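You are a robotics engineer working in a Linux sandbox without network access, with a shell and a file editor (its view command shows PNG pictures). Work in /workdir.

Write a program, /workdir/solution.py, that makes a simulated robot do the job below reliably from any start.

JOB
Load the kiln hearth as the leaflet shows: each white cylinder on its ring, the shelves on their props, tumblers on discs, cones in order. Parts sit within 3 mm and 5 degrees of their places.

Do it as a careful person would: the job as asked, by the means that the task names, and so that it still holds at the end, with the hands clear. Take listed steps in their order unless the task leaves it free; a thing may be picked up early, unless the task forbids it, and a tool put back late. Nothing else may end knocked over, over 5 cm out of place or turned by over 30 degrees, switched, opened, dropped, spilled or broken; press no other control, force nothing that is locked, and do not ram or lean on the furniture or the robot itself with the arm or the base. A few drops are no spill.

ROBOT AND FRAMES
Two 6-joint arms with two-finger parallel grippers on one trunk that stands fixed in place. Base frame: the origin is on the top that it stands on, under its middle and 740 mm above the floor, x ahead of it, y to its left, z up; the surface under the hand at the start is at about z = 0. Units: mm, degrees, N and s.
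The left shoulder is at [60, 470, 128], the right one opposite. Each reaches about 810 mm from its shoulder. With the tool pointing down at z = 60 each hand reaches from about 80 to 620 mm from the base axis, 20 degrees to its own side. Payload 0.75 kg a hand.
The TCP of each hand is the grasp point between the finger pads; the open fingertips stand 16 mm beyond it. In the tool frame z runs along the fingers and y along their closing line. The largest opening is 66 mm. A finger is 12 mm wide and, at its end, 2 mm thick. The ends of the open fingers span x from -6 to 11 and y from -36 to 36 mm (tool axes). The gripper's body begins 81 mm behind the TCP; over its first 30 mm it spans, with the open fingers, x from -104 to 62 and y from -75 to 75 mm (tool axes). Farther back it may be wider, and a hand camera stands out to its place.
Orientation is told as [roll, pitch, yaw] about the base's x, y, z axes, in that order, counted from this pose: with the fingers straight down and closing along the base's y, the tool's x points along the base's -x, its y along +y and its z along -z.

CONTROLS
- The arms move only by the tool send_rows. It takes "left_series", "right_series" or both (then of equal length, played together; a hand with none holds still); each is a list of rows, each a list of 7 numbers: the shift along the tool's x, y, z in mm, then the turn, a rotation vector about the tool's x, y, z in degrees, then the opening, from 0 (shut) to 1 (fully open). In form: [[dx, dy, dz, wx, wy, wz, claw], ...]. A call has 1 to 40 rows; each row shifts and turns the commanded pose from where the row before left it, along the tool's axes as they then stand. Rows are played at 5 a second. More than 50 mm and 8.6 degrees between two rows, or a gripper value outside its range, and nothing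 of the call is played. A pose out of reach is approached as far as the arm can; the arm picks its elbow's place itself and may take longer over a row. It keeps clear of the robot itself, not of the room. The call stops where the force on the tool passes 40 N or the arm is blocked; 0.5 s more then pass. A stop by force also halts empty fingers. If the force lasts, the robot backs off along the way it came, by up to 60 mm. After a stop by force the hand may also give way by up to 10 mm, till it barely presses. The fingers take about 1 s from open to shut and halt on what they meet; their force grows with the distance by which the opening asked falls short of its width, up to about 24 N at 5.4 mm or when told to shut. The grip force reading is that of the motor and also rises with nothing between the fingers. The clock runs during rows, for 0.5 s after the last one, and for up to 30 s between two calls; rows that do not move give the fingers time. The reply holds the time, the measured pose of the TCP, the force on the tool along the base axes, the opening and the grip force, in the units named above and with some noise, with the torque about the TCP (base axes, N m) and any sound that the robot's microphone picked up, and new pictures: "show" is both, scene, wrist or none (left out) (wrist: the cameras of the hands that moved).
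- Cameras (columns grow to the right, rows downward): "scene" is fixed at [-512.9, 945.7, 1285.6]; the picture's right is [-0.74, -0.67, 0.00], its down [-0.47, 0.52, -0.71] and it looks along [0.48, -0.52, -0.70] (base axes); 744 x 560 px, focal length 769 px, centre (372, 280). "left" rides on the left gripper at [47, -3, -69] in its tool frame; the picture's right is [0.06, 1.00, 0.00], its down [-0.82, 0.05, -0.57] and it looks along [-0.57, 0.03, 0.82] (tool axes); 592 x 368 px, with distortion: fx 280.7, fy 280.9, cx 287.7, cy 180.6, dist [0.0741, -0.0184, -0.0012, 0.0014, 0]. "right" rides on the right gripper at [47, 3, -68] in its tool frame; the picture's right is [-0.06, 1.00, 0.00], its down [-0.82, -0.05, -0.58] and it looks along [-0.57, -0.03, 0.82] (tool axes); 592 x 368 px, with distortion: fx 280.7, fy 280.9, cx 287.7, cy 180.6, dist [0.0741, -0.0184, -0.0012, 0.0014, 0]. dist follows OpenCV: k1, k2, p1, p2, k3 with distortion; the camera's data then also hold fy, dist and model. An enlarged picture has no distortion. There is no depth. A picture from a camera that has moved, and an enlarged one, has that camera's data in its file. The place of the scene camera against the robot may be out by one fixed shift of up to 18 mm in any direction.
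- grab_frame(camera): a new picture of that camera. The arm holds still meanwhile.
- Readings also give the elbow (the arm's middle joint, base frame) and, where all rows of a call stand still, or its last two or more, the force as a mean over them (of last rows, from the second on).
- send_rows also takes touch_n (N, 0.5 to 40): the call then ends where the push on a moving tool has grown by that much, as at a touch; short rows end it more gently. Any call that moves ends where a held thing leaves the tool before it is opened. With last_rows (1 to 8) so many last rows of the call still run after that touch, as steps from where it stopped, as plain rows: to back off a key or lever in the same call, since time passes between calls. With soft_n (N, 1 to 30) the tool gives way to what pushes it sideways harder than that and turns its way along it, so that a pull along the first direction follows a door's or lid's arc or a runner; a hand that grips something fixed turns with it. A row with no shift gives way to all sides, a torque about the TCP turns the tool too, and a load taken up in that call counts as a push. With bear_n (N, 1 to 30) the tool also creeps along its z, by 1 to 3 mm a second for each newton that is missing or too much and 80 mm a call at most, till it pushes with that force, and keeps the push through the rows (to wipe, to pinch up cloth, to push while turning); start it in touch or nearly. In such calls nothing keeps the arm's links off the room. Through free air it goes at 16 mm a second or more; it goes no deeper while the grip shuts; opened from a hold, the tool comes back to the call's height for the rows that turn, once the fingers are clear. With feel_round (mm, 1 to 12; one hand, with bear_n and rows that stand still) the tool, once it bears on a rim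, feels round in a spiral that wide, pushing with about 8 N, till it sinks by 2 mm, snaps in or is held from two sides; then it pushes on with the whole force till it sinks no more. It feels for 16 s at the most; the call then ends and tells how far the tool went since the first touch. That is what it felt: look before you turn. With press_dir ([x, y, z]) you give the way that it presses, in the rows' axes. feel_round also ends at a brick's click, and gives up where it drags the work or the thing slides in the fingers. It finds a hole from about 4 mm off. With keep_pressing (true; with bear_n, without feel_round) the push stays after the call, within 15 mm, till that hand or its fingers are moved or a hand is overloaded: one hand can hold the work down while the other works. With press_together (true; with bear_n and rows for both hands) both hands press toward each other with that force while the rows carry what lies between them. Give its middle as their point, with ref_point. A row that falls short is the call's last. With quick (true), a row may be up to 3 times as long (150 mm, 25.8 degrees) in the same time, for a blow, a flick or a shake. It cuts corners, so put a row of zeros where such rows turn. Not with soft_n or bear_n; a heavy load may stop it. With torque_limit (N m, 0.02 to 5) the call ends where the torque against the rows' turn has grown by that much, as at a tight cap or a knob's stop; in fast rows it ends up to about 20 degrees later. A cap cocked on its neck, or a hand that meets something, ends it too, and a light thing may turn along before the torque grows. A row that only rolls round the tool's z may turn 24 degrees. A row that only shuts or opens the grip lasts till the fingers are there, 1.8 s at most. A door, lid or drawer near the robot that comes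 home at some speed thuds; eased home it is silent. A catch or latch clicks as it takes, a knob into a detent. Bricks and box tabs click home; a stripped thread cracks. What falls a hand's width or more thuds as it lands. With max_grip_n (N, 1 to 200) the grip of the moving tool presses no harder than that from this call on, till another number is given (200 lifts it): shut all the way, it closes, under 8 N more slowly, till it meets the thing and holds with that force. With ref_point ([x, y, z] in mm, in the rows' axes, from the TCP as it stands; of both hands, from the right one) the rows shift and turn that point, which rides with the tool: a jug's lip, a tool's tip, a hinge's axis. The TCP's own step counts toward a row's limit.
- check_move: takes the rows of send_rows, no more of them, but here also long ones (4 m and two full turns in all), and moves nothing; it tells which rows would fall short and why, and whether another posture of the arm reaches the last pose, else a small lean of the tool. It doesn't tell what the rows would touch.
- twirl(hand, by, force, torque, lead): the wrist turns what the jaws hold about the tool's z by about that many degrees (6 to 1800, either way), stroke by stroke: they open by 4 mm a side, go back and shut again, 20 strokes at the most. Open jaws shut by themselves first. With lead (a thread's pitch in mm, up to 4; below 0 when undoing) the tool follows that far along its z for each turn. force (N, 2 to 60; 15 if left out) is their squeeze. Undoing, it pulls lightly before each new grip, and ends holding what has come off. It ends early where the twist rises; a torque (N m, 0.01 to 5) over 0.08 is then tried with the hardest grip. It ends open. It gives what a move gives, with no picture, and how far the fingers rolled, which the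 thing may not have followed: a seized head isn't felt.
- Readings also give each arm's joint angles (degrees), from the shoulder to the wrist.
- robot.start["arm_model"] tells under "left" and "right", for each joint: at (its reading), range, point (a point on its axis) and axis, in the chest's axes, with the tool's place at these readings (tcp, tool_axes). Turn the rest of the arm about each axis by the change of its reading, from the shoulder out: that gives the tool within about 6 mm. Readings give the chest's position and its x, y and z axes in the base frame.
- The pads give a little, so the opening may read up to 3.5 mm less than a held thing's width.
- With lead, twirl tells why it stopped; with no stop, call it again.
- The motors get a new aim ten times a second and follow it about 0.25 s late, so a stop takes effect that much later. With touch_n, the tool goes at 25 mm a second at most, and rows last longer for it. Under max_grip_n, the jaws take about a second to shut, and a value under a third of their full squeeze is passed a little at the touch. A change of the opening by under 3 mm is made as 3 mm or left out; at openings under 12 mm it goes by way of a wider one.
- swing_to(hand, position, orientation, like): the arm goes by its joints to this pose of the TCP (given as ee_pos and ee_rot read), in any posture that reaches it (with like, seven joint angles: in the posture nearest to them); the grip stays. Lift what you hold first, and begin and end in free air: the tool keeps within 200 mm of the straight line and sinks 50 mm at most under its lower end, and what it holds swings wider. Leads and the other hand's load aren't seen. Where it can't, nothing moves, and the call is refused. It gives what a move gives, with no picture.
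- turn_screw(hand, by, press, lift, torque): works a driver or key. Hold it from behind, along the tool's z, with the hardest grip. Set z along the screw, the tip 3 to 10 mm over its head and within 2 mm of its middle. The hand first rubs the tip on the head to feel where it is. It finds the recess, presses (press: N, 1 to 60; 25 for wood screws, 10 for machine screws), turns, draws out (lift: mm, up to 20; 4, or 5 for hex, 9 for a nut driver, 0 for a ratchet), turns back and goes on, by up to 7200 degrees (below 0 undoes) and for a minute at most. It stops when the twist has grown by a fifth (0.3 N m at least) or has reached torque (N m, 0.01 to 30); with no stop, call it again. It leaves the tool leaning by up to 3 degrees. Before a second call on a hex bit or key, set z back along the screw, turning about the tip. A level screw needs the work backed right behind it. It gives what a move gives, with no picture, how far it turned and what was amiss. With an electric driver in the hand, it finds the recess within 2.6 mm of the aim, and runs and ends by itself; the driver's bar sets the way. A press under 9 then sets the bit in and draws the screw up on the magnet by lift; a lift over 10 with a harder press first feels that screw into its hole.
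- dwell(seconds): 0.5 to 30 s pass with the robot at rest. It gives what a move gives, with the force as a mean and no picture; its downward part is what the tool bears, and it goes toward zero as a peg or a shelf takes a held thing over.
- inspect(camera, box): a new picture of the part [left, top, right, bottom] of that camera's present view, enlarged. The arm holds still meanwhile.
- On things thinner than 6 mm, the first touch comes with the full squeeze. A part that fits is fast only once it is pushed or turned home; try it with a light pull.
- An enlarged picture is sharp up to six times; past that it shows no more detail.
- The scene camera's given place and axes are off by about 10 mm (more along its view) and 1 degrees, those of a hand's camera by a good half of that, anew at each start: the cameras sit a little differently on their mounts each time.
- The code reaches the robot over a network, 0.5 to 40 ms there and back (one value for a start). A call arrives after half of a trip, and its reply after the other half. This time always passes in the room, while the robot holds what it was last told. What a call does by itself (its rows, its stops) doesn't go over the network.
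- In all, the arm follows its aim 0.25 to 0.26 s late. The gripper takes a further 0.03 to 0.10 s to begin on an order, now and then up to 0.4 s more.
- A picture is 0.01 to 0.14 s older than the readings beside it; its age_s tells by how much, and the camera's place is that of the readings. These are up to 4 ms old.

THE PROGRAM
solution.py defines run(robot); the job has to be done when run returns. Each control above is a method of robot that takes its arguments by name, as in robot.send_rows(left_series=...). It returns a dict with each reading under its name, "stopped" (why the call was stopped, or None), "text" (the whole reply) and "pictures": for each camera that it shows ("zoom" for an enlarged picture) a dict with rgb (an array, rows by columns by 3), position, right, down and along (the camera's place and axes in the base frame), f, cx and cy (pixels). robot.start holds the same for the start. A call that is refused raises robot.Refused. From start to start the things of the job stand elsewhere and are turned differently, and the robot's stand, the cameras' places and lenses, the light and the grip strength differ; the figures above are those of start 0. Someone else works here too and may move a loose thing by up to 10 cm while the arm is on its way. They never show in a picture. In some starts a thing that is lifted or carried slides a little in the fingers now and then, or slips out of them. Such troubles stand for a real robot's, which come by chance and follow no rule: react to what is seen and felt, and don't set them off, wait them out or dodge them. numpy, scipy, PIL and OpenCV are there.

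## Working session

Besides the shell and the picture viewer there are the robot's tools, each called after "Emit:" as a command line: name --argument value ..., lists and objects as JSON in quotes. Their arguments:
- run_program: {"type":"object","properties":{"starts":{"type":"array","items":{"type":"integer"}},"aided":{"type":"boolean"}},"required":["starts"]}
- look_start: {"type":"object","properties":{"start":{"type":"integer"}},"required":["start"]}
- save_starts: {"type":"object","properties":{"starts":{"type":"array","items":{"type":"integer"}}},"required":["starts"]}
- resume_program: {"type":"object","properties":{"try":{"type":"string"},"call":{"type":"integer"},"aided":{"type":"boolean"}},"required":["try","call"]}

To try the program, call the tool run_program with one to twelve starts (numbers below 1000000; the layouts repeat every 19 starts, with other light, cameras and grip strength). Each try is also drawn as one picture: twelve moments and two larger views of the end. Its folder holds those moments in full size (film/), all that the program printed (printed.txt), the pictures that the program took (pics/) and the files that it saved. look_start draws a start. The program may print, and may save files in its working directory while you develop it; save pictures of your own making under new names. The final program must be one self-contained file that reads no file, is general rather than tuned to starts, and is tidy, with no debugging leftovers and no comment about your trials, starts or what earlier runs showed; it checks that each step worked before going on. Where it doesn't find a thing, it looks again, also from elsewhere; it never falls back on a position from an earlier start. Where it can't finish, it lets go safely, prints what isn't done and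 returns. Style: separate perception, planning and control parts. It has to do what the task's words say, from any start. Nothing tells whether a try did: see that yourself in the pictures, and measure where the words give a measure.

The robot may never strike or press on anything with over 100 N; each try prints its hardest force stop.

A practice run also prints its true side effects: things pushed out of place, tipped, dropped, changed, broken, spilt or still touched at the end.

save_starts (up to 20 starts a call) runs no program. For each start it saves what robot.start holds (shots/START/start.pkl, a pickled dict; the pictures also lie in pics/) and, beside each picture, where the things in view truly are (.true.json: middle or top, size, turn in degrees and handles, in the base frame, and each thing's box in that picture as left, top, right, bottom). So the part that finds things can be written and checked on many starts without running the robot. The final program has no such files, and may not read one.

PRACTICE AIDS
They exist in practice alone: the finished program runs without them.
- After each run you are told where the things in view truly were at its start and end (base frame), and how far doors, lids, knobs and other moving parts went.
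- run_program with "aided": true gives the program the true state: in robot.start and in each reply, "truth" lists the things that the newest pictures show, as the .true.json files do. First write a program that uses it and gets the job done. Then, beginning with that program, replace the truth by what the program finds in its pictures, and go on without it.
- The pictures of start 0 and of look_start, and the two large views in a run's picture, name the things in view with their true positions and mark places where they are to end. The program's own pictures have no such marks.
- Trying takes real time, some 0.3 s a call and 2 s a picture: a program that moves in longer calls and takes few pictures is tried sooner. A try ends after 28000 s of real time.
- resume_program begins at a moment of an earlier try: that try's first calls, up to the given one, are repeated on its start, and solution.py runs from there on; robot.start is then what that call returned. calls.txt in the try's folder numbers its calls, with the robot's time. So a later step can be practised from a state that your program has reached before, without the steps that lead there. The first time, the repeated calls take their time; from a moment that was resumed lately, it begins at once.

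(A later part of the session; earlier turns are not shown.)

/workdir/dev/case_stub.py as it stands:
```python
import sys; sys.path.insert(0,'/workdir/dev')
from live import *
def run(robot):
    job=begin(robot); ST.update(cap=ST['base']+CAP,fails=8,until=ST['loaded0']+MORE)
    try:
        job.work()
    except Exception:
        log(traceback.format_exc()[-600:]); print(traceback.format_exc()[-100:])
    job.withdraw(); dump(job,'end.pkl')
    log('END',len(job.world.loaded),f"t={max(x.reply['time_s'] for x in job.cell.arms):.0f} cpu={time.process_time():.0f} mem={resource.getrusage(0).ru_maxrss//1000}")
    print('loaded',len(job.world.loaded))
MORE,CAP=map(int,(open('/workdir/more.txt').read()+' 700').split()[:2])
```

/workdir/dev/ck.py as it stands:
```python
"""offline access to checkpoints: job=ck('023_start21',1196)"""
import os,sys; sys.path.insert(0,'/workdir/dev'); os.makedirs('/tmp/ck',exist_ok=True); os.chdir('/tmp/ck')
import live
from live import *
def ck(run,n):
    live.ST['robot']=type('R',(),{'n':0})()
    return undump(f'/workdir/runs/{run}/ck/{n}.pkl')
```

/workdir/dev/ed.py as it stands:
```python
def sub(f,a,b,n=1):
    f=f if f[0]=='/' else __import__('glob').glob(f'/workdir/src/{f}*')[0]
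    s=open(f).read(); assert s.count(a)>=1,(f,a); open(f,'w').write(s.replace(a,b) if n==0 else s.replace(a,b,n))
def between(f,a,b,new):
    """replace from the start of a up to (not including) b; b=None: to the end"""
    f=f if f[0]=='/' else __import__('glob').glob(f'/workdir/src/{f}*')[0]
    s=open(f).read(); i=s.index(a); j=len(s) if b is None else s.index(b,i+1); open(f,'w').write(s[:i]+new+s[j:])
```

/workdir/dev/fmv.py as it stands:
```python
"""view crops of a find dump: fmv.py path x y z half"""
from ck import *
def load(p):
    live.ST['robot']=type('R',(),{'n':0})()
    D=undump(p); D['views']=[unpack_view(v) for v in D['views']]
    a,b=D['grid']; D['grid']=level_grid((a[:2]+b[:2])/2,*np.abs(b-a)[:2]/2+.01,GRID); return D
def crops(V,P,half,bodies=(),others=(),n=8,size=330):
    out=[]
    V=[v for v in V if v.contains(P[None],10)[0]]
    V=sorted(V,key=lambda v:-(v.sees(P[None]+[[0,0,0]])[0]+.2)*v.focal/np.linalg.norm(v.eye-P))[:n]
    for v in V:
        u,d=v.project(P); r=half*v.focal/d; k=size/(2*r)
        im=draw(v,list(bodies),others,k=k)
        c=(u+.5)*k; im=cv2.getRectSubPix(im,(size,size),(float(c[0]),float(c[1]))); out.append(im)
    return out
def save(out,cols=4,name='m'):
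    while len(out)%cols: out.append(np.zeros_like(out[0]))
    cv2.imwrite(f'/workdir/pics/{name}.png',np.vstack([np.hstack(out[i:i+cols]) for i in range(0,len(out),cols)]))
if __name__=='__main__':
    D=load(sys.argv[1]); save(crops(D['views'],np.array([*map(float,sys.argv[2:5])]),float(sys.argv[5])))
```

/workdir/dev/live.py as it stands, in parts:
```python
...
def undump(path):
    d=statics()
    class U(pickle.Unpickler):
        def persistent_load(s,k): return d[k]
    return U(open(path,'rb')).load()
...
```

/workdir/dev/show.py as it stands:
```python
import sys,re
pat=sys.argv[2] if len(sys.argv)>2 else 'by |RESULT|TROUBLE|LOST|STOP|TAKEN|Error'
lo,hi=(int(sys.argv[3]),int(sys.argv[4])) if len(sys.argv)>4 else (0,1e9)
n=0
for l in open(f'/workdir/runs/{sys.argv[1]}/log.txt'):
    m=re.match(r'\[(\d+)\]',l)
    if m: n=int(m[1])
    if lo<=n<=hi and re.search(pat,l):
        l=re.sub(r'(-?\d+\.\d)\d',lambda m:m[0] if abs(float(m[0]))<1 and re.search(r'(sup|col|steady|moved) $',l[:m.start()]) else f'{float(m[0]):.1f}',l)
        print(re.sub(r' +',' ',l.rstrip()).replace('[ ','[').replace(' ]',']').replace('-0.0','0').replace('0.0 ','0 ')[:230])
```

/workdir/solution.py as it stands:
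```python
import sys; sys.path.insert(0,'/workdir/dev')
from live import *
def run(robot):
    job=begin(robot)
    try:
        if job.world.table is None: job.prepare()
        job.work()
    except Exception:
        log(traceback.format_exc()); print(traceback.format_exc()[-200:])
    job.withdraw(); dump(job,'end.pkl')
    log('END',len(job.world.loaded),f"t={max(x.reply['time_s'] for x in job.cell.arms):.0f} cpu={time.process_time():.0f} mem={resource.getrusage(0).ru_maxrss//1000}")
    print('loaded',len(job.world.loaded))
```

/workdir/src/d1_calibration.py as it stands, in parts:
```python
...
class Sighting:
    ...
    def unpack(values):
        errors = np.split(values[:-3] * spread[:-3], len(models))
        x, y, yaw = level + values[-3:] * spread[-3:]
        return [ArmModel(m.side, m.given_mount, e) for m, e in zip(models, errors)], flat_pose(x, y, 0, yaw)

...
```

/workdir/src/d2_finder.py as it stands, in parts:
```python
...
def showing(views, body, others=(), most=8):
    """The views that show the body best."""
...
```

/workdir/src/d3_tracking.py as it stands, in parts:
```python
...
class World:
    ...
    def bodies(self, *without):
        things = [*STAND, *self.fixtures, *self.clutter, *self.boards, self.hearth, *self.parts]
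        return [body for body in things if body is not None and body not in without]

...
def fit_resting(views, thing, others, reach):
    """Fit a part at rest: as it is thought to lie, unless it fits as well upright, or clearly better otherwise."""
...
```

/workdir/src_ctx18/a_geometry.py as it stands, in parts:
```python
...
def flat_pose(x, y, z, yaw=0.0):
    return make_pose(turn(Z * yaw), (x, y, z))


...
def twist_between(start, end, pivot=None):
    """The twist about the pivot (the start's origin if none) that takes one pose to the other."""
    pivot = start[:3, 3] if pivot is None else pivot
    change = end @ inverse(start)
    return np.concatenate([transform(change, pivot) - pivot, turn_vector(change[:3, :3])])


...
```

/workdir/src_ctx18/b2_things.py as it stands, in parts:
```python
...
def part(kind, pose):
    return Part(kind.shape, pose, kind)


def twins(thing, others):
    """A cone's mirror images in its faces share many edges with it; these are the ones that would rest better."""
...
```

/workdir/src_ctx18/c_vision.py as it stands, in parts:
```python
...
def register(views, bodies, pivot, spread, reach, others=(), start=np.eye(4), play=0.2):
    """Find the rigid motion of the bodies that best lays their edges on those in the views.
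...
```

```bash
cd /workdir && python dev/show.py 063_start385 'check|FAULT|RESULT|by (left|right)|plaque' 780 1270 | cut -c1-170 | grep -v "near " | grep -v "check.*\(prop\|cylinder\|disc\)"
```

```text
[782] plaque: plaque at [320.6 -250.2 16.] by right tilt 20 skew 0 cost 3.7 final True to [311.0 67.5 133.]
[823] RESULT plaque 1.4 mm 0 deg
[823] tile: tile at [461.3 -175.6 44.] by right tilt 10 skew 0 cost 1.9 final True to [307.5 -37.4 161.]
[862] RESULT tile 0.7 mm 0.2 deg
[875] check rear shelf 0.3 sup 0.74/377
[875] check front shelf 0.5 sup 0.68/409
[875] check green tumbler 0.8 sup 0.77/156
[875] check blue tumbler 0.4 sup 0.78/219
[875] check plaque 0.4 sup 0.89/486
[875] check tile 0.3 sup 0.72/254
[887] check green tumbler 0.7 sup 0.81/150
[887] yellow cone: yellow cone at [409.0 -205.9 39.] by right tilt 30 skew 0 cost 7.8 final True to [312.2 101.3 161.]
[909] plaque [0.1 -0.3 -0.1 0 0. -0.3] 0.8/82
[913] plaque [0 0 0 -0. 0. 0.1] 0.9/97
[917] plaque [0 -0.1 0 0. 0. 0.1] 0.8/91
[927] plaque [0 0 -0.1 0. 0. -0.1] 0.8/77
[932] plaque [0 0 0 0. 0. 0.0] 0.8/223
[933] RESULT yellow cone 0.2 mm 0.3 deg
[933] pink cone: pink cone at [455.6 -283.9 39.] by right tilt 30 skew 0 cost 3.1 final True to [311.1 66.9 160.8]
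[951] plaque [0 -0.1 -0. 0. 0. -0.1] 0.7/72
[955] plaque [-0.1 0.1 0 -0. 0. 0.1] 0.7/79
[959] plaque [0 0 0 0. 0. 0.0] 0.8/73
[972] plaque [-0.1 0 0 0. 0. -0.1] 0.8/82
[977] plaque [0 -0.2 0 0 0. 0.] 0.7/189
[978] RESULT pink cone 0.1 mm 0.2 deg
[978] purple cone: purple cone at [157.8 -364.2 3.8] by right tilt 30 skew 0 cost 25.2 final False to [126.0 -287.6 3.8]
[1014] purple cone: purple cone at [128.1 -345.7 3.7] by right tilt 30 skew 0 cost 23.8 final False to [204.8 -377.4 3.7]
[1052] purple cone: purple cone at [191.4 -367.8 3.7] by right tilt 19 skew 0 cost 43.6 final False to [313.0 -395.6 12.6]
[1077] purple cone: purple cone at [313.4 -394.3 12.7] by right tilt 43 skew 0 cost 24.4 final False to [310. -310. 39.]
[1101] purple cone: purple cone at [311.6 -309.8 39.] by right tilt 20 skew 0 cost 2.0 final True to [309.8 32.7 160.7]
[1121] plaque [0 -0.1 -0. 0. 0. 0.0] 0.7/87
[1125] plaque [0 -0.4 0 0. 0. -0.1] 0.8/59
[1129] plaque [0.1 -0.1 0 -0. 0. -0.3] 0.8/56
[1137] plaque [0 0.1 -0. -0. 0. -0.5] 0.8/65
[1142] plaque [0 -0.1 0 0. 0. 0] 0.7/133
[1143] RESULT purple cone 0.2 mm 0.1 deg
[1156] check rear shelf 0.3 sup 0.69/362
[1156] check front shelf 0.3 sup 0.63/317
[1156] check green tumbler 0.7 sup 0.81/190
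[1156] check blue tumbler 0.4 sup 0.80/208
[1156] check plaque 0.7 sup 0.81/329
[1156] check tile 0.2 sup 0.72/226
[1156] check yellow cone 0.1 sup 0.72/152
[1156] check pink cone 0 sup 0.73/136
[1156] check purple cone 0.1 sup 0.77/153
[1168] check green tumbler 0.7 sup 0.82/216
[1168] check plaque 0.8 sup 0.83/285
[1168] FAULT green tumbler 0.7
[1168] FAULT plaque 0.8
[1168] green tumbler: green tumbler at [398.8 80.7 160.] by left tilt 20 skew 0 cost 2.0 final True to [397.5 79.4 160.]
[1207] RESULT green tumbler 0.8 mm 0 deg
[1219] check rear shelf 0.6 sup 0.71/366
[1219] check front shelf 0.7 sup 0.62/313
[1219] check green tumbler 0.7 sup 0.79/176
[1219] check blue tumbler 0.4 sup 0.80/227
[1219] check plaque 1.0 sup 0.79/337
[1219] check tile 0.4 sup 0.71/251
[1219] check yellow cone 0.1 sup 0.76/177
[1219] check pink cone 0 sup 0.76/180
[1219] check purple cone 0.1 sup 0.75/197
[1231] check plaque 1.6 sup 0.66/276
[1231] FAULT plaque 1.6
[1231] plaque: plaque at [309.5 64.2 133.] by left tilt 10 skew 0 cost 4.8 final True to [310.8 67.9 133.]
[1255] RESULT plaque 1.6 mm 0.1 deg
[1267] check rear shelf 0.2 sup 0.81/378
[1267] check front shelf 0.3 sup 0.71/293
[1267] check green tumbler 0.5 sup 0.75/191
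[1267] check blue tumbler 0.4 sup 0.79/225
[1267] check plaque 0.4 sup 0.80/351
[1267] check tile 0.3 sup 0.77/266
[1267] check yellow cone 0.1 sup 0.66/149
[1267] check pink cone 0 sup 0.65/155
[1267] check purple cone 0.1 sup 0.69/190
```

```bash
cd /workdir && grep -n "def measure_loaded" -A32 src/d3_tracking.py | cut -c1-150; sed -n '/^\[1231\] FAULT/,/^\[1255\] RESULT/p' runs/063_start385/log.txt | cut -c1-170;  sed -n '/^\[926\] front right prop/,/RESULT/p' runs/063_start403/log.txt | cut -c1-170 | head; ls runs/063_start403/snap | grep review | tr '\n' ' '
```

```text
248:def measure_loaded(views, world, slot):
249-    """Measure a loaded part anew, if the views show enough of it; returns its error, infinite if it is gone."""
250-    thing = world.loaded[slot]
251-    others = world.bodies(thing)
252-    views, pose = showing(views, thing, others), thing.pose
253-    fit = fit_resting(views, thing, others, 6.0)
254-    if fit.support < 0.7:
255-        placed = part(thing.kind, nearest_symmetry(thing.kind, world.target(slot), pose))
256-        second = fit_resting(views, placed, others, 6.0)
257-        if second.merit > fit.merit + 0.03 * fit.expected:
258-            fit, pose = second, placed.pose
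259-    log(f"  check {slot.name} {world.error(slot, part(thing.kind, seated(part(thing.kind, fit.shift @ pose)))):.2f} sup {fit.support:.2f}/{fit.exp
260-    if fit.expected > 65:
261-        if fit.support < 0.43:
262-            return np.inf
263-        thing.pose = seated(part(thing.kind, fit.shift @ pose))
264-    return world.error(slot, thing)
[1231] FAULT plaque 1.61
[1231] CHECKPOINT t=1612 cpu=291 mem=274
[1231] plaque: plaque at [309.49  64.21 133.  ] by left tilt 10 skew 0 cost 4.8 final True to [310.78  67.93 133.  ]
[1233]    sight [1.38 1.28 0.65 0.02 0.   0.1 ] sup 0.81 ev 127
[1235]    sight [-0.13  0.1  -0.23 -0.01  0.    0.17] sup 0.83 ev 111
[1236]    settled after 1 [-0.26 -0.11 -0.6   0.    0.23  0.28]
[1238]    sight [ 0.02  0.09 -0.28 -0.02 -0.01  0.07] sup 0.84 ev 81
[1238]    settled after 0 [ 0.76 -0.15 -0.06  0.09 -0.12  0.02]
[1239]    at grasp [ 0.85  0.07  1.14  0.08 -0.12  0.1 ]
[1240]    gap 29.2 of 29.7 [ 0.94 -0.03  1.33 -0.02 -0.12  0.1 ]
[1241]    closed [-0.1   0.24 -0.03  0.14  0.05 -0.29] sup 0.88 ev 75
[1244]    drift [-0.07 -0.57  0.44 -0.06  0.12  0.49] sup 0.76 ev 138 scene [-0.5   0.96  0.19] 0.76/456
[1244]    held steady 0.88/75 moved 0.88/75 [ 0.    0.01  0.02  0.28 -0.06  0.05] 
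[1244]    afar [ 0.04 -0.06  0.17  0.06 -0.12  0.  ] 0.57/20
[1249]    settled after 4 [ 0.1   0.32  0.53  0.07 -0.04 -0.29]
[1250]    lowered [0.09 0.34 3.33] [ 0.28  0.19  0.32  0.17  0.05 -0.02] [-6.8  8.7 -6.2]
[1255]    drift [-0.62 -0.54  0.3   0.26 -0.23 -0.15] sup 0.74 ev 330 scene [-0.58  0.91  0.15] 0.76/498
[1255]    sight [ 0.41 -0.09 -0.34  0.01  0.02  0.1 ] sup 0.75 ev 116
[1255] RESULT plaque 1.6 mm 0.1 deg
[926] front right prop: prop at [ 299.8  -151.37   78.5 ] by right tilt 0 skew 0 cost 1.6 final True to [ 300.48 -159.41   78.5 ]
[928]    sight [ 0.41 -6.89  0.45 -0.01 -0.01 -0.14] sup 0.75 ev 57
[930]      near purple cone 0.92/84 [-0.36 -0.04  0.28] 0.93/89 [-0.03 -0.29  0.12]
[930]      near tile 0.00/0 [ 0. -0.  0.] 0.81/27 [-0.37 -0.67  0.04]
[932]    sight [ 0.04 -0.13 -0.32 -0.03 -0.04  0.25] sup 0.78 ev 60
[934]    settled after 2 [ 0.5   0.02 -1.09 -0.1  -0.15 -0.01]
[936]    sight [ 0.04  0.   -0.22 -0.01 -0.02 -0.12] sup 0.77 ev 64
[936]    settled after 0 [ 0.35  0.2  -0.75 -0.08  0.09 -0.11]
[937]    at grasp [ 0.85 -0.38  1.08 -0.01 -0.12 -0.1 ]
[938]    gap 25.6 of 26.0 [ 0.93  0.11  1.17  0.2  -0.06 -0.1 ]
0450_review.pkl 0450_review0.jpg 0450_review1.jpg 0450_review2.jpg 0450_review3.jpg 0450_review4.jpg 0450_review5.jpg 0450_review6.jpg 0450_review7.jpg 0544_review.pkl 0544_review0.jpg 0544_review1.jpg 0544_review2.jpg 0544_review3.jpg 0544_review4.jpg 0544_review5.jpg 0544_review6.jpg 0544_review7.jpg 0556_review.pkl 0556_review0.jpg 0556_review1.jpg 0556_review2.jpg 0556_review3.jpg 0556_review4.jpg 0556_review5.jpg 0556_review6.jpg 0556_review7.jpg 0822_review.pkl 0822_review0.jpg 0822_review1.jpg 0822_review2.jpg 0822_review3.jpg 0822_review4.jpg 0822_review5.jpg 0822_review6.jpg 0822_review7.jpg 0834_review.pkl 0834_review0.jpg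 0834_review1.jpg 0834_review2.jpg 0834_review3.jpg 0834_review4.jpg 0834_review5.jpg 0834_review6.jpg 0834_review7.jpg 1102_review.pkl 1102_review0.jpg 1102_review1.jpg 1102_review2.jpg 1102_review3.jpg 1102_review4.jpg 1102_review5.jpg 1102_review6.jpg 1102_review7.jpg 1262_review.pkl 1262_review0.jpg 1262_review1.jpg 1262_review2.jpg 1262_review3.jpg 1262_review4.jpg 1262_review5.jpg 1262_review6.jpg 1262_review7.jpg 1274_review.pkl 1274_review0.jpg 1274_review1.jpg 1274_review2.jpg 1274_review3.jpg 1274_review4.jpg 1274_review5.jpg 1274_review6.jpg 1274_review7.jpg 1311_review.pkl 1311_review0.jpg 1311_review1.jpg 1311_review2.jpg 1311_review3.jpg 1311_review4.jpg 1311_review5.jpg 1311_review6.jpg 1311_review7.jpg 
```

```bash
cd /workdir && grep -n "def error" -A16 src/*.py | cut -c1-160; grep -n "^def misplacement" -A12 src/*.py | cut -c1-160; for d in runs/063_*; do echo $d; grep -B8 "RESULT plaque" $d/log.txt | grep "at goal\|sight\|RESULT" | cut -c1-120; done
```

```text
src/d3_tracking.py:107:    def error(self, slot, thing):
src/d3_tracking.py-108-        """The largest share of the tolerance by which a part, or a socket in it, is off a place of the slot."""
src/d3_tracking.py-109-        errors = [misplacement(thing, place) / TOLERANCE for place in self.places(slot)]
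src/d3_tracking.py-110-        if slot.kind in CONES and angle_between(thing.pose[:3, 2], Z) < 0.1:
src/d3_tracking.py-111-            return np.max(errors) / 2.5   # upright on its socket's floor, it has less play than the cameras can tell
src/d3_tracking.py-112-        if slot.kind is PLAQUE:
src/d3_tracking.py-113-            sockets = np.outer(SOCKETS, Y)
src/d3_tracking.py-114-            offsets = transform(thing.pose, sockets) - transform(self.hearth.pose @ slot.pose, sockets)
src/d3_tracking.py-115-            errors += [[(np.linalg.norm(offsets, axis=1).max() + SOCKET_PLAY) / TOLERANCE[0], 0]]
src/d3_tracking.py-116-        return np.max(errors)
src/d3_tracking.py-117-
src/d3_tracking.py-118-    def trim_clutter(self, kind):
src/d3_tracking.py-119-        """Take in the generous outlines of clutter near the loose parts of a kind; returns whether there was any."""
src/d3_tracking.py-120-        near = [body for body in self.clutter if self.trimmings[body] < 3
src/d3_tracking.py-121-                and any(body.distance(thing.corners).min() < 90 for thing in self.loose if thing.kind is kind)]
src/d3_tracking.py-122-        for body in near:
src/d3_tracking.py-123-            solid = body.shape.solids[0]
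src/d3_tracking.py:29:def misplacement(thing, target):
src/d3_tracking.py-30-    """How far a part is from a pose: in mm and in degrees."""
src/d3_tracking.py-31-    twist = twist_between(nearest_symmetry(thing.kind, target, thing.pose), thing.pose)
src/d3_tracking.py-32-    return np.linalg.norm(twist[:3]), np.linalg.norm(twist[3:])
src/d3_tracking.py-33-
src/d3_tracking.py-34-
src/d3_tracking.py-35-class World:
src/d3_tracking.py-36-    """The fixtures, the parts whose places are known, and which of those are loaded."""
src/d3_tracking.py-37-
src/d3_tracking.py-38-    def __init__(self):
src/d3_tracking.py-39-        self.hearth = self.table = None
src/d3_tracking.py-40-        self.boards, self.fixtures, self.clutter = [], [UNSURVEYED], []
src/d3_tracking.py-41-        self.parts, self.loaded, self.forgotten = [], {}, []
runs/063_start1042
[786]    at goal [-0.5   0.39 -0.16 -0.19  0.17 -0.06]
[791]    sight [-0.87 -0.03 -0.37 -0.09 -0.04 -0.25] sup 0.67 ev 263
[792] RESULT plaque 1.6 mm 0.3 deg
runs/063_start1053
[1020]    at goal [ 0.    0.11  0.12 -0.12 -0.11 -0.03]
[1025]    sight [-0.26 -0.58 -0.65 -0.18 -0.08 -0.02] sup 0.73 ev 296
[1026] RESULT plaque 1.4 mm 0.0 deg
[1305]    sight [ 0.47 -0.9  -0.45 -0.04 -0.    0.04] sup 0.81 ev 113
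[1305] RESULT plaque 1.9 mm 0.0 deg
runs/063_start1098
[788]    at goal [-0.28  0.87 -0.49 -0.05  0.67 -0.23]
[793]    sight [-0.11  0.67  0.19  0.13  0.01 -0.2 ] sup 0.61 ev 242
[794] RESULT plaque 1.6 mm 0.2 deg
runs/063_start318
[836]    at goal [-0.09 -0.45  0.37 -0.22 -0.2   0.06]
[841]    sight [ 0.05 -0.87 -0.36 -0.16 -0.01  0.06] sup 0.76 ev 295
[842] RESULT plaque 1.3 mm 0.1 deg
runs/063_start382
[806]    at goal [ 0.14  0.14  0.74  0.09  0.13 -0.2 ]
[811]    sight [ 0.39  0.15 -1.07  0.1  -0.07 -0.42] sup 0.79 ev 355
[811] RESULT plaque 1.8 mm 0.4 deg
runs/063_start385
[817]    at goal [ 0.4  -0.38  0.03 -0.27 -0.29 -0.04]
[822]    sight [ 0.58 -0.5  -0.35 -0.16  0.03 -0.02] sup 0.53 ev 209
[823] RESULT plaque 1.4 mm 0.0 deg
[1255]    sight [ 0.41 -0.09 -0.34  0.01  0.02  0.1 ] sup 0.75 ev 116
[1255] RESULT plaque 1.6 mm 0.1 deg
runs/063_start395
[773]    at goal [ 0.38 -0.31 -0.31 -0.2   0.1   0.11]
[778]    sight [ 0.69 -0.22 -0.61 -0.18  0.    0.05] sup 0.64 ev 252
[779] RESULT plaque 1.6 mm 0.1 deg
runs/063_start400
[873]    at goal [-0.58  0.08  1.5   0.23  0.11  0.03]
[878]    sight [-0.78  0.02  0.49  0.05 -0.01  0.16] sup 0.82 ev 190
[878] RESULT plaque 1.2 mm 0.2 deg
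[1155]    sight [ 0.04  0.66  0.33 -0.   -0.01  0.  ] sup 0.79 ev 129
[1155] RESULT plaque 1.6 mm 0.0 deg
runs/063_start401
[825]    at goal [-0.51 -0.9  -0.17 -0.2   0.04 -0.12]
[830]    sight [-0.15 -0.59 -1.15 -0.08 -0.02 -0.03] sup 0.79 ev 241
[830] RESULT plaque 1.3 mm 0.0 deg
runs/063_start402
[765]    at goal [-0.21 -0.75 -0.41 -0.23 -0.02 -0.04]
[770]    sight [-0.16 -0.64 -0.69 -0.09 -0.06 -0.07] sup 0.86 ev 402
[770] RESULT plaque 1.6 mm 0.1 deg
runs/063_start403
[755]    at goal [-0.87 -0.54 -0.06 -0.12 -0.06 -0.15]
[760]    sight [-1.16 -0.27 -0.39 -0.02 -0.06 -0.13] sup 0.85 ev 403
[760] RESULT plaque 1.8 mm 0.1 deg
[1043]    at goal [-0.2   0.06  1.03 -0.13 -0.03 -0.11]
[1048]    sight [-0.4   0.11 -0.62  0.15 -0.2  -0.14] sup 0.78 ev 332
[1049] RESULT plaque 1.0 mm 0.1 deg
[1298]    sight [-0.27  0.07 -0.   -0.07 -0.07 -0.08] sup 0.77 ev 290
[1298] RESULT plaque 1.1 mm 0.1 deg
runs/063_start409
[1021]    at goal [-0.25 -1.03 -0.34  0.17 -0.06 -0.06]
[1026]    sight [ 0.13 -0.76 -0.74  0.02 -0.    0.09] sup 0.87 ev 208
[1026] RESULT plaque 1.6 mm 0.1 deg
```

```bash
cd /workdir/dev && cat > v5.py <<'EOF'
from fmv import *
import pickle
D=pickle.load(open('/workdir/runs/063_start403/snap/0822_review.pkl','rb'))
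V=[unpack(v) for v in D['views']]
P=np.array([300.5,-158.4,78.5])
a=part(PROP,flat_pose(299.8,-151.4,78.5,-11)); b=part(PROP,flat_pose(300.2,-158.3,78.5,-11))
save(crops(V,P,60,[],[],n=4,size=400)+crops(V,P,60,[a],[],n=4,size=400)+crops(V,P,60,[b],[],n=4,size=400))
EOF
python v5.py
```

```text
(no output)
```

View /workdir/pics/m.png

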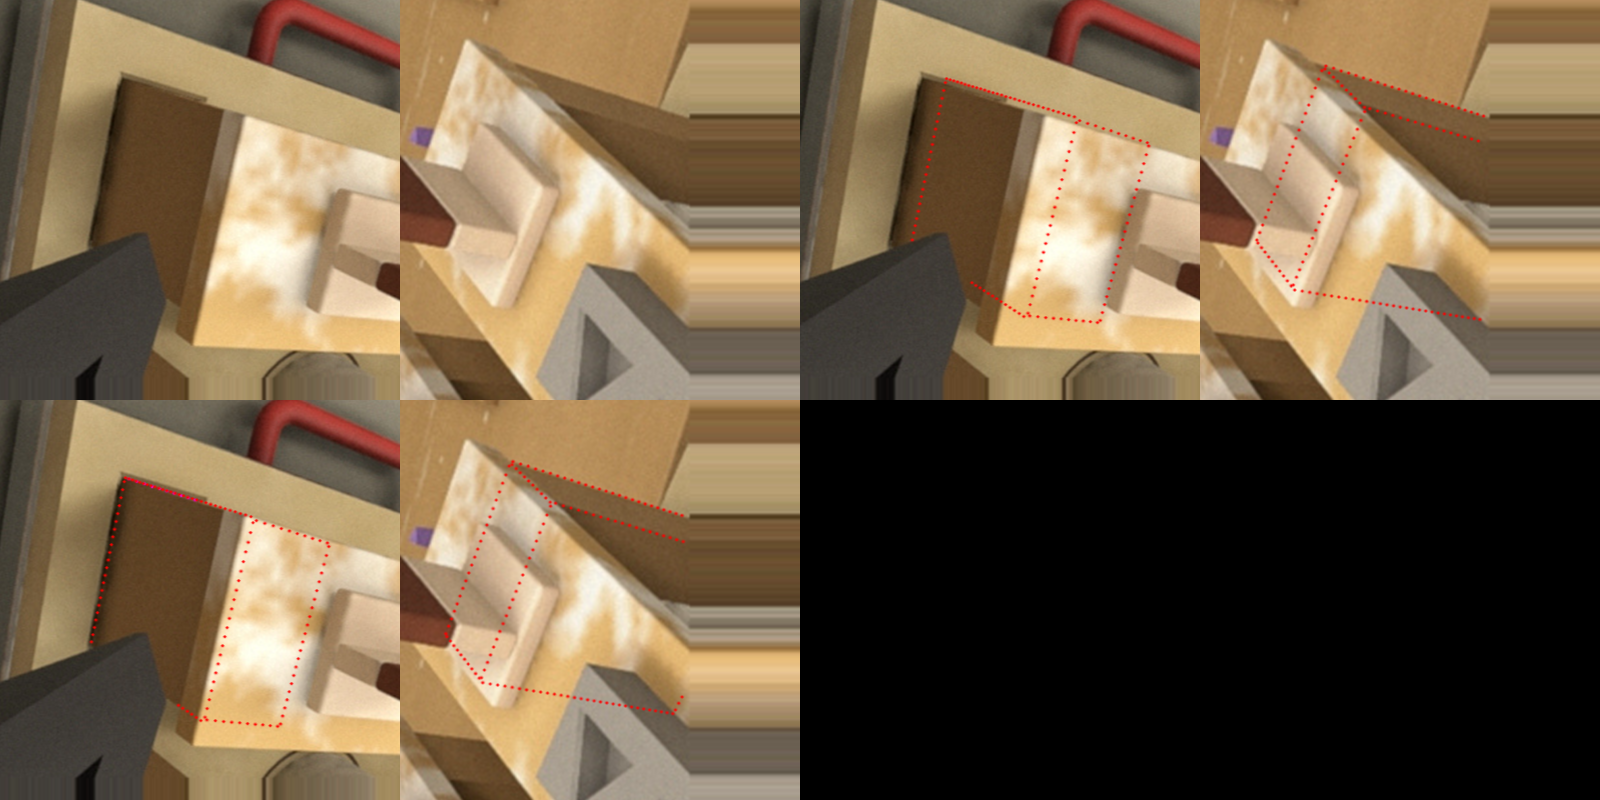

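```bash
cd /workdir && sed -n '128,264p' src/d3_tracking.py | cut -c1-140; grep -n "^def register" -B40 -A62 src/c_vision.py | cut -c1-140
```

```text
    def add(self, thing):
        """Note a part, which may have been taken for clutter so far."""
        self.parts.append(thing)
        self.clutter = [body for body in self.clutter if thing.distance(body.shape.solids[0].centre[None])[0] > 10]

    def count_loaded(self, slot, thing):
        self.loaded[slot] = thing
        if slot.kind in CONES:
            thing.pose = nearest_symmetry(thing.kind, self.target(slot), thing.pose)

    def unload(self, thing):
        self.loaded = {slot: other for slot, other in self.loaded.items() if other is not thing}

    def forget(self, thing):
        self.unload(thing)
        self.parts.remove(thing)
        self.forgotten.append(thing)


def tool_spread(tool, spread):
    """The covariance of a twist whose standard deviations are given along a tool's axes."""
    axes = np.kron(np.eye(2), tool[:3, :3])
    return axes @ np.diag(np.square(spread)) @ axes.T


def fit_held(views, thing, tool, first_grip, others):
    """Fit a part in the fingers: as it lay before, unless it has clearly slid, swung or rolled between them."""
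    pivot = transform(tool, PADS)

    def fit_from(twist, spread, reach):
        start = motion(twist, pivot)
        fit = register(views, [Body(thing.shape, start @ thing.pose)], pivot, tool_spread(tool, spread), reach, others)
        fit.shift = fit.shift @ start
        return fit

    def slide_of(fit):
        return np.linalg.norm(transform(fit.shift, pivot) - pivot)

    loose, slides = (3, 0.7, 3, 1.5, 6, 3), [np.zeros(3), 8 * Z, 16 * Z, 8 * X, -8 * X]
    steady = fit_from(np.zeros(6), (0.03,) * 6, 0.0)
    fits = [fit_from(np.zeros(6), loose, reach) for reach in (1.5, 4.0)]
    fits.append(fit_from(twist_between(np.eye(4), tool @ inverse(thing.pose @ first_grip), pivot), loose, 1.5))
    if thing.kind in CONES:
        fits += [fit_from(np.append(np.zeros(3), roll * thing.pose[:3, 2]), (2, 2, 2, 6, 6, 6), 3.0)
                 for roll in (0, 30, -30)]
    for swings in ((0,), (12, -12), (25, -25), (45, -45), (70, -70)):
        if max(fit.support for fit in [steady, *fits]) < 0.55:
            fits += [fit_from(np.append(tool[:3, :3] @ slide, tool[:3, 1] * swing), loose, 6.0)
                     for slide in slides for swing in swings]
    moved = max(fits, key=lambda fit: fit.evidence * fit.support ** 2 / (100 + slide_of(fit)))
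    clearly = (moved.merit > steady.merit + 3 + 0.12 * steady.expected + 0.3 * slide_of(moved)
               and moved.support > steady.support + 0.08)
    log(f"   held steady {steady.support:.2f}/{steady.evidence:.0f} moved {moved.support:.2f}/{moved.evidence:.0f}", twist_between(np.eye(4)
    return moved if clearly else steady


def fit_from_afar(views, thing, pivot, spread, others):
    """Refine a held part's pose. The hand's camera sees no end of a shelf, so that may be well off lengthwise."""
    best = register(views, [thing], pivot, spread, 2.5, others, play=0.3)
    for slide in SHELF_SLIDES if thing.kind is SHELF else ():
        start = make_pose(position=slide * thing.pose[:3, 1])
        fit = register(views, [Body(thing.shape, start @ thing.pose)], pivot, spread, 2.5, others, play=0.3)
        fit.shift = fit.shift @ start
        if fit.merit > best.merit + 2 + abs(slide) and fit.support > best.support + 0.1:
            best = fit
    return best


def doubt(fit, spread):
    """The covariance that a fit leaves of a prior one, with a floor for the errors of the models."""
    return np.linalg.inv(fit.information + np.linalg.inv(spread)) + np.diag(np.repeat([0.25, 0.1], 3) ** 2)


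def line_up(views, bodies, pivot, spread, reach, others):
    """Correct the pose of a camera by its views of bodies whose places are known."""
    fit = register(views, bodies, pivot, spread, reach, others)
    if fit.support < 0.45:
        fit.shift, fit.information = np.eye(4), np.zeros((6, 6))
    for view in views:
        view.move(inverse(fit.shift) @ view.pose)
    return fit


def fit_resting(views, thing, others, reach):
    """Fit a part at rest: as it is thought to lie, unless it fits as well upright, or clearly better otherwise."""
    def fit_from(pose, reach, sink, lean):
        spread = (5, 5, sink, lean, lean, 8)
        fit = register(views, [Body(thing.shape, pose)], thing.position, spread, reach, others, play=0.25)
        fit.shift = fit.shift @ pose @ inverse(thing.pose)
        return fit

    tilt = angle_between(thing.pose[:3, 2] * np.sign(thing.pose[2, 2]), Z)
    lean = 0.15 if tilt < 0.5 else 1.0
    best = fit_from(thing.pose, 1.5, 1.0, lean)
    trials = [(thing.pose, 4.0, 1.0, lean, 0.02), (thing.pose, reach, 1.0, lean, 0.05),
              (thing.pose, reach, 3.0, 6.0, 0.14)]
    if 0.5 < tilt < 15:
        trials.append((seated(thing, 15), reach, 1.0, 0.15, -0.02))
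    trials += [(twin.pose, 3.0, 1.0, 1.0, 0.05) for twin in twins(thing, others)]
    if thing.kind is SHELF:   # the upper edge of its end is easily taken for the lower one, or for a prop's
        margin = 0.02 + 6 / (best.expected + 1)
        trials += [(shifted(thing.pose, slide * thing.pose[:3, 1]), 1.5, 1.0, lean, margin) for slide in SHELF_SLIDES]
    for *start, margin in trials:
        fit = fit_from(*start)
        if fit.merit > best.merit + margin * best.expected:
            best = fit
    return best


def still_there(views, thing, others):
    """Whether the views leave it likely that a part is at its place; the first view, if clear, refines the place."""
    fits = [register([view], [thing], thing.position, (4, 4, 1.5, 1, 1, 4), 7.0, others, play=0.5) for view in views]
    log(f"     near {thing.kind.name}", *[f"{f.support:.2f}/{f.expected:.0f} {twist_between(thing.pose, f.shift @ thing.pose)[:3]}" for f in
    if fits[0].support > 0.66 and fits[0].evidence > 50:
        thing.pose = seated(part(thing.kind, fits[0].shift @ thing.pose))
    telling = [fit for fit in fits if fit.expected > 30]
    return not telling or max(fit.support for fit in telling) > 0.35


def measure_loaded(views, world, slot):
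    """Measure a loaded part anew, if the views show enough of it; returns its error, infinite if it is gone."""
    thing = world.loaded[slot]
    others = world.bodies(thing)
    views, pose = showing(views, thing, others), thing.pose
    fit = fit_resting(views, thing, others, 6.0)
    if fit.support < 0.7:
        placed = part(thing.kind, nearest_symmetry(thing.kind, world.target(slot), pose))
        second = fit_resting(views, placed, others, 6.0)
        if second.merit > fit.merit + 0.03 * fit.expected:
            fit, pose = second, placed.pose
    log(f"  check {slot.name} {world.error(slot, part(thing.kind, seated(part(thing.kind, fit.shift @ pose)))):.2f} sup {fit.support:.2f}/{f
    if fit.expected > 65:
        if fit.support < 0.43:
            return np.inf
        thing.pose = seated(part(thing.kind, fit.shift @ pose))
    return world.error(slot, thing)
195-    rows = pixels[:, None] + offsets[:, None] * normals[:, None]
196-    splits = dot(gain, edges.splits @ rotation.T)[:, None]
197-    if splits.any():
198-        pair = sum(view.edge_strength(rows + side * (splits * normals)[:, None], normals) for side in (1, -1))
199-        strength = pair / (1 + np.exp(-0.5 * splits ** 2))
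200-    else:
201-        strength = view.edge_strength(rows, normals)
202-    brighter = np.sign(dot(gain, edges.bright @ rotation.T))[:, None]
203-    before, middle, after = strength[:, :-2], strength[:, 1:-1], strength[:, 2:]
204-    peaks = (middle > before) & (middle >= after) & (np.abs(offsets[1:-1]) < 2 * spread + 1)
205-    grey = sample(view.grey, rows).astype(float)
206-    free = sample(view.blanked, rows) == 0
207-    peaks &= (brighter * (grey[:, 2:] - grey[:, :-2]) >= 0) & free[:, 1:-1]
208-    rating = peaks * middle ** 0.7 * np.exp(-0.5 * (offsets[1:-1] / spread) ** 2)
209-    best = np.arange(len(points)), rating.argmax(1)
210-    curve = np.minimum(before[best] - 2 * middle[best] + after[best], -1e-9)
211-    distance = offsets[1:-1][best[1]] + np.clip(0.5 * (before[best] - after[best]) / curve, -0.5, 0.5)
212-    sure = peaks[best] * middle[best] ** 2 / (middle[best] ** 2 + FAINT_EDGE ** 2)
213-    return points, gain, distance, sure, spread[:, 0], edges.weights * free[:, span]
214-
215-
216-@dataclass
217-class Fit:
218-    """The motion that brings models onto the pictures, and how well the pictures bear it out."""
219-    shift: np.ndarray
220-    pivot: np.ndarray
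221-    information: np.ndarray
222-    evidence: float   # the weight of the edge samples that were found in the pictures
223-    expected: float   # the weight of those that should show
224-
225-    @property
226-    def support(self):
227-        return self.evidence / max(self.expected, 1e-6)
228-
229-    @property
230-    def merit(self):
231-        """The evidence for the models, less that against them."""
232-        return self.evidence - 0.35 * self.expected
233-
234-
235:def register(views, bodies, pivot, spread, reach, others=(), start=np.eye(4), play=0.2):
236-    """Find the rigid motion of the bodies that best lays their edges on those in the views.
237-
238-    The spread says how far the motion may be expected to go: six standard deviations or their covariance.
239-    The play says by how many mm the views and the models may disagree.
240-    """
241-    spread = np.asarray(spread, float)
242-    prior = np.diag(spread ** -2.0) if spread.ndim == 1 else np.linalg.inv(spread)
243-    twist = twist_between(np.eye(4), start, pivot)
244-    reaches = [reach * 0.6 ** i for i in range(12) if reach * 0.6 ** i > 3 * play] + [3 * play, 2.5 * play]
245-    for stage, reach in enumerate(reaches):
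246-        shift = motion(twist, pivot)
247-        if stage in (0, len(reaches) // 2):
248-            seen = [(view, visible_edges(view, bodies, others, shift)) for view in views]
249-            seen, seen_at = [(view, edges) for view, edges in seen if len(edges.points)], inverse(shift)
250-        if not seen:
251-            return Fit(start, pivot, np.zeros((6, 6)), 0.0, 0.0)
252-        matches = [match_edges(view, edges, shift @ seen_at, reach) for view, edges in seen]
253-        points, gain, distance, sure, width, weights = (np.concatenate(column) for column in zip(*matches))
254-        jacobian = np.hstack([gain, np.radians(cross(points - pivot - twist[:3], gain))])
255-        noise = np.maximum(EDGE_ERROR, play * np.linalg.norm(gain, axis=1))
256-        step = np.zeros(6)
257-        for narrowing in (1.5, 0.8, 0.6, 0.5):
258-            miss = (distance - jacobian @ step) / np.maximum(narrowing * width, 0.7)
259-            trust = weights * sure / (1 + miss ** 2) ** 2 / noise ** 2
260-            information = jacobian.T @ (jacobian * trust[:, None])
261-            step = np.linalg.solve(information + prior, jacobian.T @ (trust * distance) - prior @ twist)
262-        twist = np.concatenate([twist[:3] + step[:3], turn_vector(turn(step[3:]) @ turn(twist[3:]))])
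263-    agree = weights * sure * np.exp(-0.5 * ((distance - jacobian @ step) / (1.2 * noise)) ** 2)
264-    return Fit(motion(twist, pivot), pivot, information, agree.sum(), weights.sum())
265-
266-
267-DIRECTIONS = 12
268-
269-
270-@lru_cache(maxsize=8)
271-def edge_chart(view, cell):
272-    """Per edge direction and cell of pixels: how far the picture speaks for (+) or against (-) an edge there."""
273-    layers, free = [], view.blanked == 0
274-    for angle in np.arange(DIRECTIONS) * np.pi / DIRECTIONS:
275-        mix = np.array([[8 * np.cos(angle) ** 2 - 7, 8 * np.sin(2 * angle), 8 * np.sin(angle) ** 2 - 7]])
276-        power = cv2.dilate(cv2.transform(view.tensor, mix) * free, np.ones((cell, cell), np.uint8), anchor=(0, 0))
277-        power = np.maximum(power[::cell, ::cell], 0) * TENSOR_UNIT
278-        layer = power / (power + FAINT_EDGE ** 2)
279-        layer = np.maximum(layer, 0.6 * cv2.dilate(layer, np.ones((3, 3), np.uint8)))
280-        layers.append(layer - 0.6 * cv2.blur(layer, (11, 11)) - 0.2)
281-    chart = np.array(layers)
282-    chart *= 100 * cv2.resize(view.clear, chart.shape[:0:-1], interpolation=cv2.INTER_AREA)
283-    return np.pad(np.round(chart).astype(np.int8), ((0, 0), (1, 1), (1, 1)))
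284-
285-
286-def rate_poses(view, shape, poses, offsets, step, lifts=0.0):
287-    """The evidence in one view for the shape at each pose (rows) moved by each offset (columns).
288-
289-    Each of these may also be raised by a lift of its own; those whose lift is NaN are left out.
290-    """
291-    rotations, positions = poses[:, :3, :3], poses[:, :3, 3]
292-    ratings, depth = np.zeros((len(poses), len(offsets)), np.float32), view.project(positions.mean(0))[1]
293-    if depth < 40:
294-        return ratings
295-    cell = int(np.clip(round(step * view.focal / depth), 2, 24))
296-    chart = edge_chart(view, cell)
297-    eyes = np.einsum("kji,kj->ki", rotations, view.eye - positions)
```

```bash
cd /workdir/dev && cat > v6.py <<'EOF'
from fmv import *
import pickle
live.ST['robot']=type('R',(),{'n':0})()
job=undump('/workdir/runs/063_start403/ck/760.pkl'); w=job.world
D=pickle.load(open('/workdir/runs/063_start403/snap/0822_review.pkl','rb'))
V=[unpack(v) for v in D['views']]
slot=[s for s in PLAN if s.name=='front right prop'][0]; th=w.loaded[slot]; others=w.bodies(th)
print(th.position)
Vs=showing(V,th,others)
for reach,sink,lean in ((1.5,1,.15),(4,1,.15),(6,1,.15),(6,3,6)):
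    f=register(Vs,[th],th.position,(5,5,sink,lean,lean,8),reach,others,play=.25)
    print(reach,lean,twist_between(np.eye(4),f.shift,th.position),f'{f.support:.2f} {f.expected:.0f} {f.merit:.1f}')
for t in twins(th,others): print('twin',t.position)
f=fit_resting(Vs,th,others,6.0); print(twist_between(np.eye(4),f.shift,th.position),f'{f.support:.2f} {f.expected:.0f} {f.merit:.1f}')
EOF
python v6.py; grep -n "^def twins" -A16 ../src/*.py | cut -c1-150;  grep -n "^def seated" -A22 ../src/*.py | cut -c1-150; cd ..; grep -h "FAULT" runs/0[56]*/log.txt | awk '{$1="";$NF="";print}' | sort | uniq -c
```

```text
[ 300.6  -159.22   78.5 ]
1.5 0.15 [-0.25  0.46  0.   -0.    0.01 -0.05] 0.66 69 21.5
4 0.15 [-0.27  0.75  0.    0.    0.01 -0.06] 0.67 69 21.9
6 0.15 [-0.8   7.82  0.43  0.01  0.04  0.21] 0.66 83 25.5
6 6 [-0.51  3.68  0.2   8.12  0.72  0.04] 0.62 69 18.3
[-0.8   7.82  0.43  0.01  0.04  0.21] 0.66 83 25.5
../src/b2_things.py:198:def twins(thing, others):
../src/b2_things.py-199-    """A cone's mirror images in its faces share many edges with it; these are the ones that would rest better."""
../src/b2_things.py-200-    def oddness(pose):
../src/b2_things.py-201-        downs = -(pose @ thing.kind.symmetries)[:, 2, :3]
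../src/b2_things.py-202-        lean = min(angle_between(downs, rest).min() for rest in thing.kind.rests)
../src/b2_things.py-203-        sunk = -min(body.distance(transform(pose, thing.shape.corners)).min() for body in supports)
../src/b2_things.py-204-        return lean + 3 * max(sunk - 1, 0)
../src/b2_things.py-205-
../src/b2_things.py-206-    if thing.kind not in CONES:
../src/b2_things.py-207-        return []
../src/b2_things.py-208-    supports = [GROUND, *(body for body in others if body.shape in (HEARTH, SHELF.shape, *BOARDS.values()))]
../src/b2_things.py-209-    foot, top = (np.array([-radius / 2, 0, z]) for radius, z in zip(CONE_RADII, (-30, 30)))
../src/b2_things.py-210-    images = thing.pose @ thing.kind.symmetries @ motion(np.append(np.zeros(3), 180 * unit(top - foot)), foot)
../src/b2_things.py-211-    return [part(thing.kind, pose) for pose in images if oddness(pose) < oddness(thing.pose) - 2]
../src/b2_things.py-212-
../src/b2_things.py-213-
../src/b2_things.py-214-@dataclass(eq=False)
../src/d3_tracking.py:20:def seated(thing, slight=2.2):
../src/d3_tracking.py-21-    """A resting part's pose, rid of the slight tilt and the slight gap to a level that only measuring gave it."""
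../src/d3_tracking.py-22-    pose, axis = thing.pose, thing.pose[:3, 2] * np.sign(thing.pose[2, 2])
../src/d3_tracking.py-23-    if angle_between(axis, Z) < (6.0 if thing.kind is SHELF else slight):
../src/d3_tracking.py-24-        pose = motion(np.append(np.zeros(3), unit(cross(axis, Z)) * angle_between(axis, Z)), thing.position) @ pose
../src/d3_tracking.py-25-    gap = min(LEVELS[thing.kind] - transform(pose, thing.shape.corners)[:, 2].min(), key=abs)
../src/d3_tracking.py-26-    return shifted(pose, gap * Z) if abs(gap) < 4.6 else pose
../src/d3_tracking.py-27-
../src/d3_tracking.py-28-
../src/d3_tracking.py-29-def misplacement(thing, target):
../src/d3_tracking.py-30-    """How far a part is from a pose: in mm and in degrees."""
../src/d3_tracking.py-31-    twist = twist_between(nearest_symmetry(thing.kind, target, thing.pose), thing.pose)
../src/d3_tracking.py-32-    return np.linalg.norm(twist[:3]), np.linalg.norm(twist[3:])
../src/d3_tracking.py-33-
../src/d3_tracking.py-34-
../src/d3_tracking.py-35-class World:
../src/d3_tracking.py-36-    """The fixtures, the parts whose places are known, and which of those are loaded."""
../src/d3_tracking.py-37-
../src/d3_tracking.py-38-    def __init__(self):
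../src/d3_tracking.py-39-        self.hearth = self.table = None
../src/d3_tracking.py-40-        self.boards, self.fixtures, self.clutter = [], [UNSURVEYED], []
../src/d3_tracking.py-41-        self.parts, self.loaded, self.forgotten = [], {}, []
../src/d3_tracking.py-42-        self.trimmings = Counter()
      1  FAULT blue tumbler 
      1  FAULT front right prop 
      4  FAULT front shelf 
      3  FAULT green tumbler 
      1  FAULT left disc 
     20  FAULT plaque 
      8  FAULT rear shelf 
      1  FAULT right disc 
      3  FAULT tile 
```

```bash
cd /workdir/dev && python - <<'EOF'
from ed import *
sub('d3','''        if fit.merit > best.merit + margin * best.expected:
            best = fit
    return best


def still''','''        if fit.merit > best.merit + margin * best.expected and fit.support > best.support + margin - 0.025:
            best = fit
    return best


def still''')
EOF
python v6.py | tail -1; cd ..; echo /workdir/runs/056_start382/ck/590.pkl >> resume.txt; echo "3 900" > more.txt; cp dev/case_stub.py solution.py; tail -30 runs/056_start382/log.txt | cut -c1-150 | head -5; sed -n '/^\[590\]/,$p' runs/056_start382/log.txt | grep "by right\|by left\|TROUBLE\|NOTE\|found\|RESULT" | head -20 | cut -c1-160
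```

```text
[-0.25  0.46  0.   -0.    0.01 -0.05] 0.66 69 21.5
[590]   check medium cylinder 0.13 sup 0.61/45
[590]   check rear right prop 0.24 sup 0.86/72
[590]   check front right prop 0.30 sup 0.69/81
[590]   check rear left prop 0.17 sup 0.88/86
[590]   check front left prop 0.27 sup 0.86/98
[590] NOTE no transfer
[605]   found disc [485.29 -51.29   4.33] tilt 1 sup 0.80 col 0.94
[605] NOTE no transfer
[620]   found disc [485.48 -51.64   4.52] tilt 1 sup 0.82 col 0.94
[620] NOTE no transfer
[635]   found disc [485.11 -51.63   4.81] tilt 1 sup 0.84 col 0.94
    raise Trouble(f"no {slot.kind.name} was found that the hands can take")
lib.Trouble: no disc was found that the hands can take
```

Emit:
resume_program --try "056_start382" --call 590

```text
start 382: the program ran to its end; ended at 1243 s after 459 calls; force stops 0; side effects: none; picture: runs/064_start382/film.png
truly, at the start (base frame, mm): kiln hearth middle [357.0, 36.0, 23.0], turned -92.0 degrees; shelf prop middle [168.0, 314.0, 38.0], turned -113.0 degrees; shelf prop middle [199.0, 129.0, 38.0], turned -17.0 degrees; shelf prop middle [200.0, 349.0, 38.0], turned -180.0 degrees; shelf prop middle [272.0, 274.0, 47.0], turned 83.0 degrees; narrow porcelain cylinder middle [583.0, -307.0, 30.0], turned -55.0 degrees; medium porcelain cylinder middle [425.0, -347.0, 36.0], turned -169.0 degrees; wide porcelain cylinder middle [312.0, -257.0, 33.0], turned -157.0 degrees; kiln shelf middle [462.0, 325.0, 22.0], turned -90.0 degrees; firing disc middle [305.0, -177.0, 13.0], turned -90.0 degrees; dipped tumbler middle [392.0, -182.0, 35.0], turned -49.0 degrees; kiln shelf middle [372.0, 325.0, 22.0], turned -90.0 degrees; firing disc middle [260.0, -435.0, 4.0], turned -120.0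 degrees; dipped tumbler middle [382.0, -262.0, 35.0], turned -90.0 degrees; cone plaque middle [147.0, -184.0, 7.0], turned -130.0 degrees; witness cone middle [150.0, -314.0, 30.0], turned 62.0 degrees
truly, at the end (base frame, mm): kiln hearth middle [357.0, 36.0, 23.0], turned -92.0 degrees; shelf prop middle [418.0, 128.0, 79.0], turned 88.0 degrees; shelf prop middle [326.0, -56.0, 79.0], turned 88.0 degrees; shelf prop middle [333.0, 130.0, 79.0], turned 88.0 degrees; shelf prop middle [413.0, -59.0, 79.0], turned -92.0 degrees; narrow porcelain cylinder middle [331.0, 77.0, 76.0], turned -14.0 degrees; medium porcelain cylinder middle [328.0, 3.0, 73.0], turned -140.0 degrees; wide porcelain cylinder middle [415.0, 35.0, 70.0], turned 108.0 degrees; kiln shelf middle [329.0, 38.0, 121.0], turned -92.0 degrees; firing disc middle [415.0, -21.0, 130.0], turned 135.0 degrees; dipped tumbler middle [417.0, 89.0, 160.0], turned -5.0 degrees; kiln shelf middle [416.0, 34.0, 121.0], turned -92.0 degrees; firing disc middle [416.0, 90.0, 130.0], turned 174.0 degrees; dipped tumbler middle [413.0, -21.0, 160.0], turned 7.0 degrees; cone plaque middle [147.0, -184.0, 7.0], turned -130.0 degrees; witness cone middle [150.0, -314.0, 30.0], turned 62.0 degrees
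                                              ^^^^^^^^^^^^^^^^^^^^^^^^^^^^^^
RuntimeError: dev done

loaded 13
```

```bash
cd /workdir && grep "by right\|by left\|TROUBLE\|NOTE\|found\|RESULT\|FAULT" runs/064_start382/log.txt | cut -c1-160
```

```text
[590] NOTE no transfer
[605]   found disc [485.12 -51.69   4.78] tilt 1 sup 0.84 col 0.93
[605] NOTE no transfer
[620]   found disc [485.12 -51.76   4.79] tilt 1 sup 0.85 col 0.92
[620] NOTE no transfer
[635]   found disc [485.4  -51.44   4.63] tilt 1 sup 0.85 col 0.93
[635] right disc: disc at [414.55  92.46 130.  ] by left tilt 10 skew 0 cost 5.5 final False to [300. 260.  13.]
[662] right disc: shelf at [413.5   37.79 121.  ] by left tilt 20 skew 0 cost 7.7 final False to [590. 550.   5.]
[691] right disc: prop at [410.72 -56.36  78.5 ] by right tilt 10 skew 0 cost 2.1 final False to [ 280.  -180.    46.5]
[722] right disc: disc at [485.4  -51.44   4.  ] by right tilt 15 skew 0 cost 39.6 final False to [485.4  -96.44   4.  ]
[745] TROUBLE the disc was pushed aside
[761]   found disc [482.55 -87.45   4.35] tilt 0 sup 0.81 col 0.92
[773] right disc: disc at [482.55 -87.45   4.  ] by right tilt 10 skew 0 cost 5.9 final False to [ 470. -200.   13.]
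[802] rear right prop: prop at [ 280.49 -179.51   46.5 ] by right tilt 10 skew 0 cost 1.4 final True to [410.42 -57.02  78.5 ]
[847] RESULT rear right prop 1.1 mm 0.1 deg
[847] rear shelf: shelf at [589.77 550.99   5.  ] by left tilt 20 skew 0 cost 6.8 final True to [413.27  36.94 121.  ]
[895] RESULT rear shelf 0.5 mm 0.2 deg
[895] left disc: disc at [300.23 260.23  13.  ] by left tilt 10 skew 0 cost 4.9 final True to [414.61  92.05 130.  ]
[929] RESULT left disc 1.9 mm 0.0 deg
[929] right disc: disc at [ 469.59 -199.96   13.  ] by right tilt 20 skew 0 cost 6.8 final True to [411.47 -17.91 130.  ]
[972] RESULT right disc 1.0 mm 0.0 deg
[972] green tumbler: green tumbler at [ 390.57 -179.45   35.  ] by right tilt 50 skew 0 cost 6.3 final True to [414.14  92.44 160.  ]
[1007] RESULT green tumbler 1.3 mm 0.0 deg
[1007] blue tumbler: blue tumbler at [ 381.49 -259.69   35.  ] by right tilt 30 skew 0 cost 2.7 final True to [411.96 -17.93 160.  ]
[1048] RESULT blue tumbler 1.2 mm 0.0 deg
```

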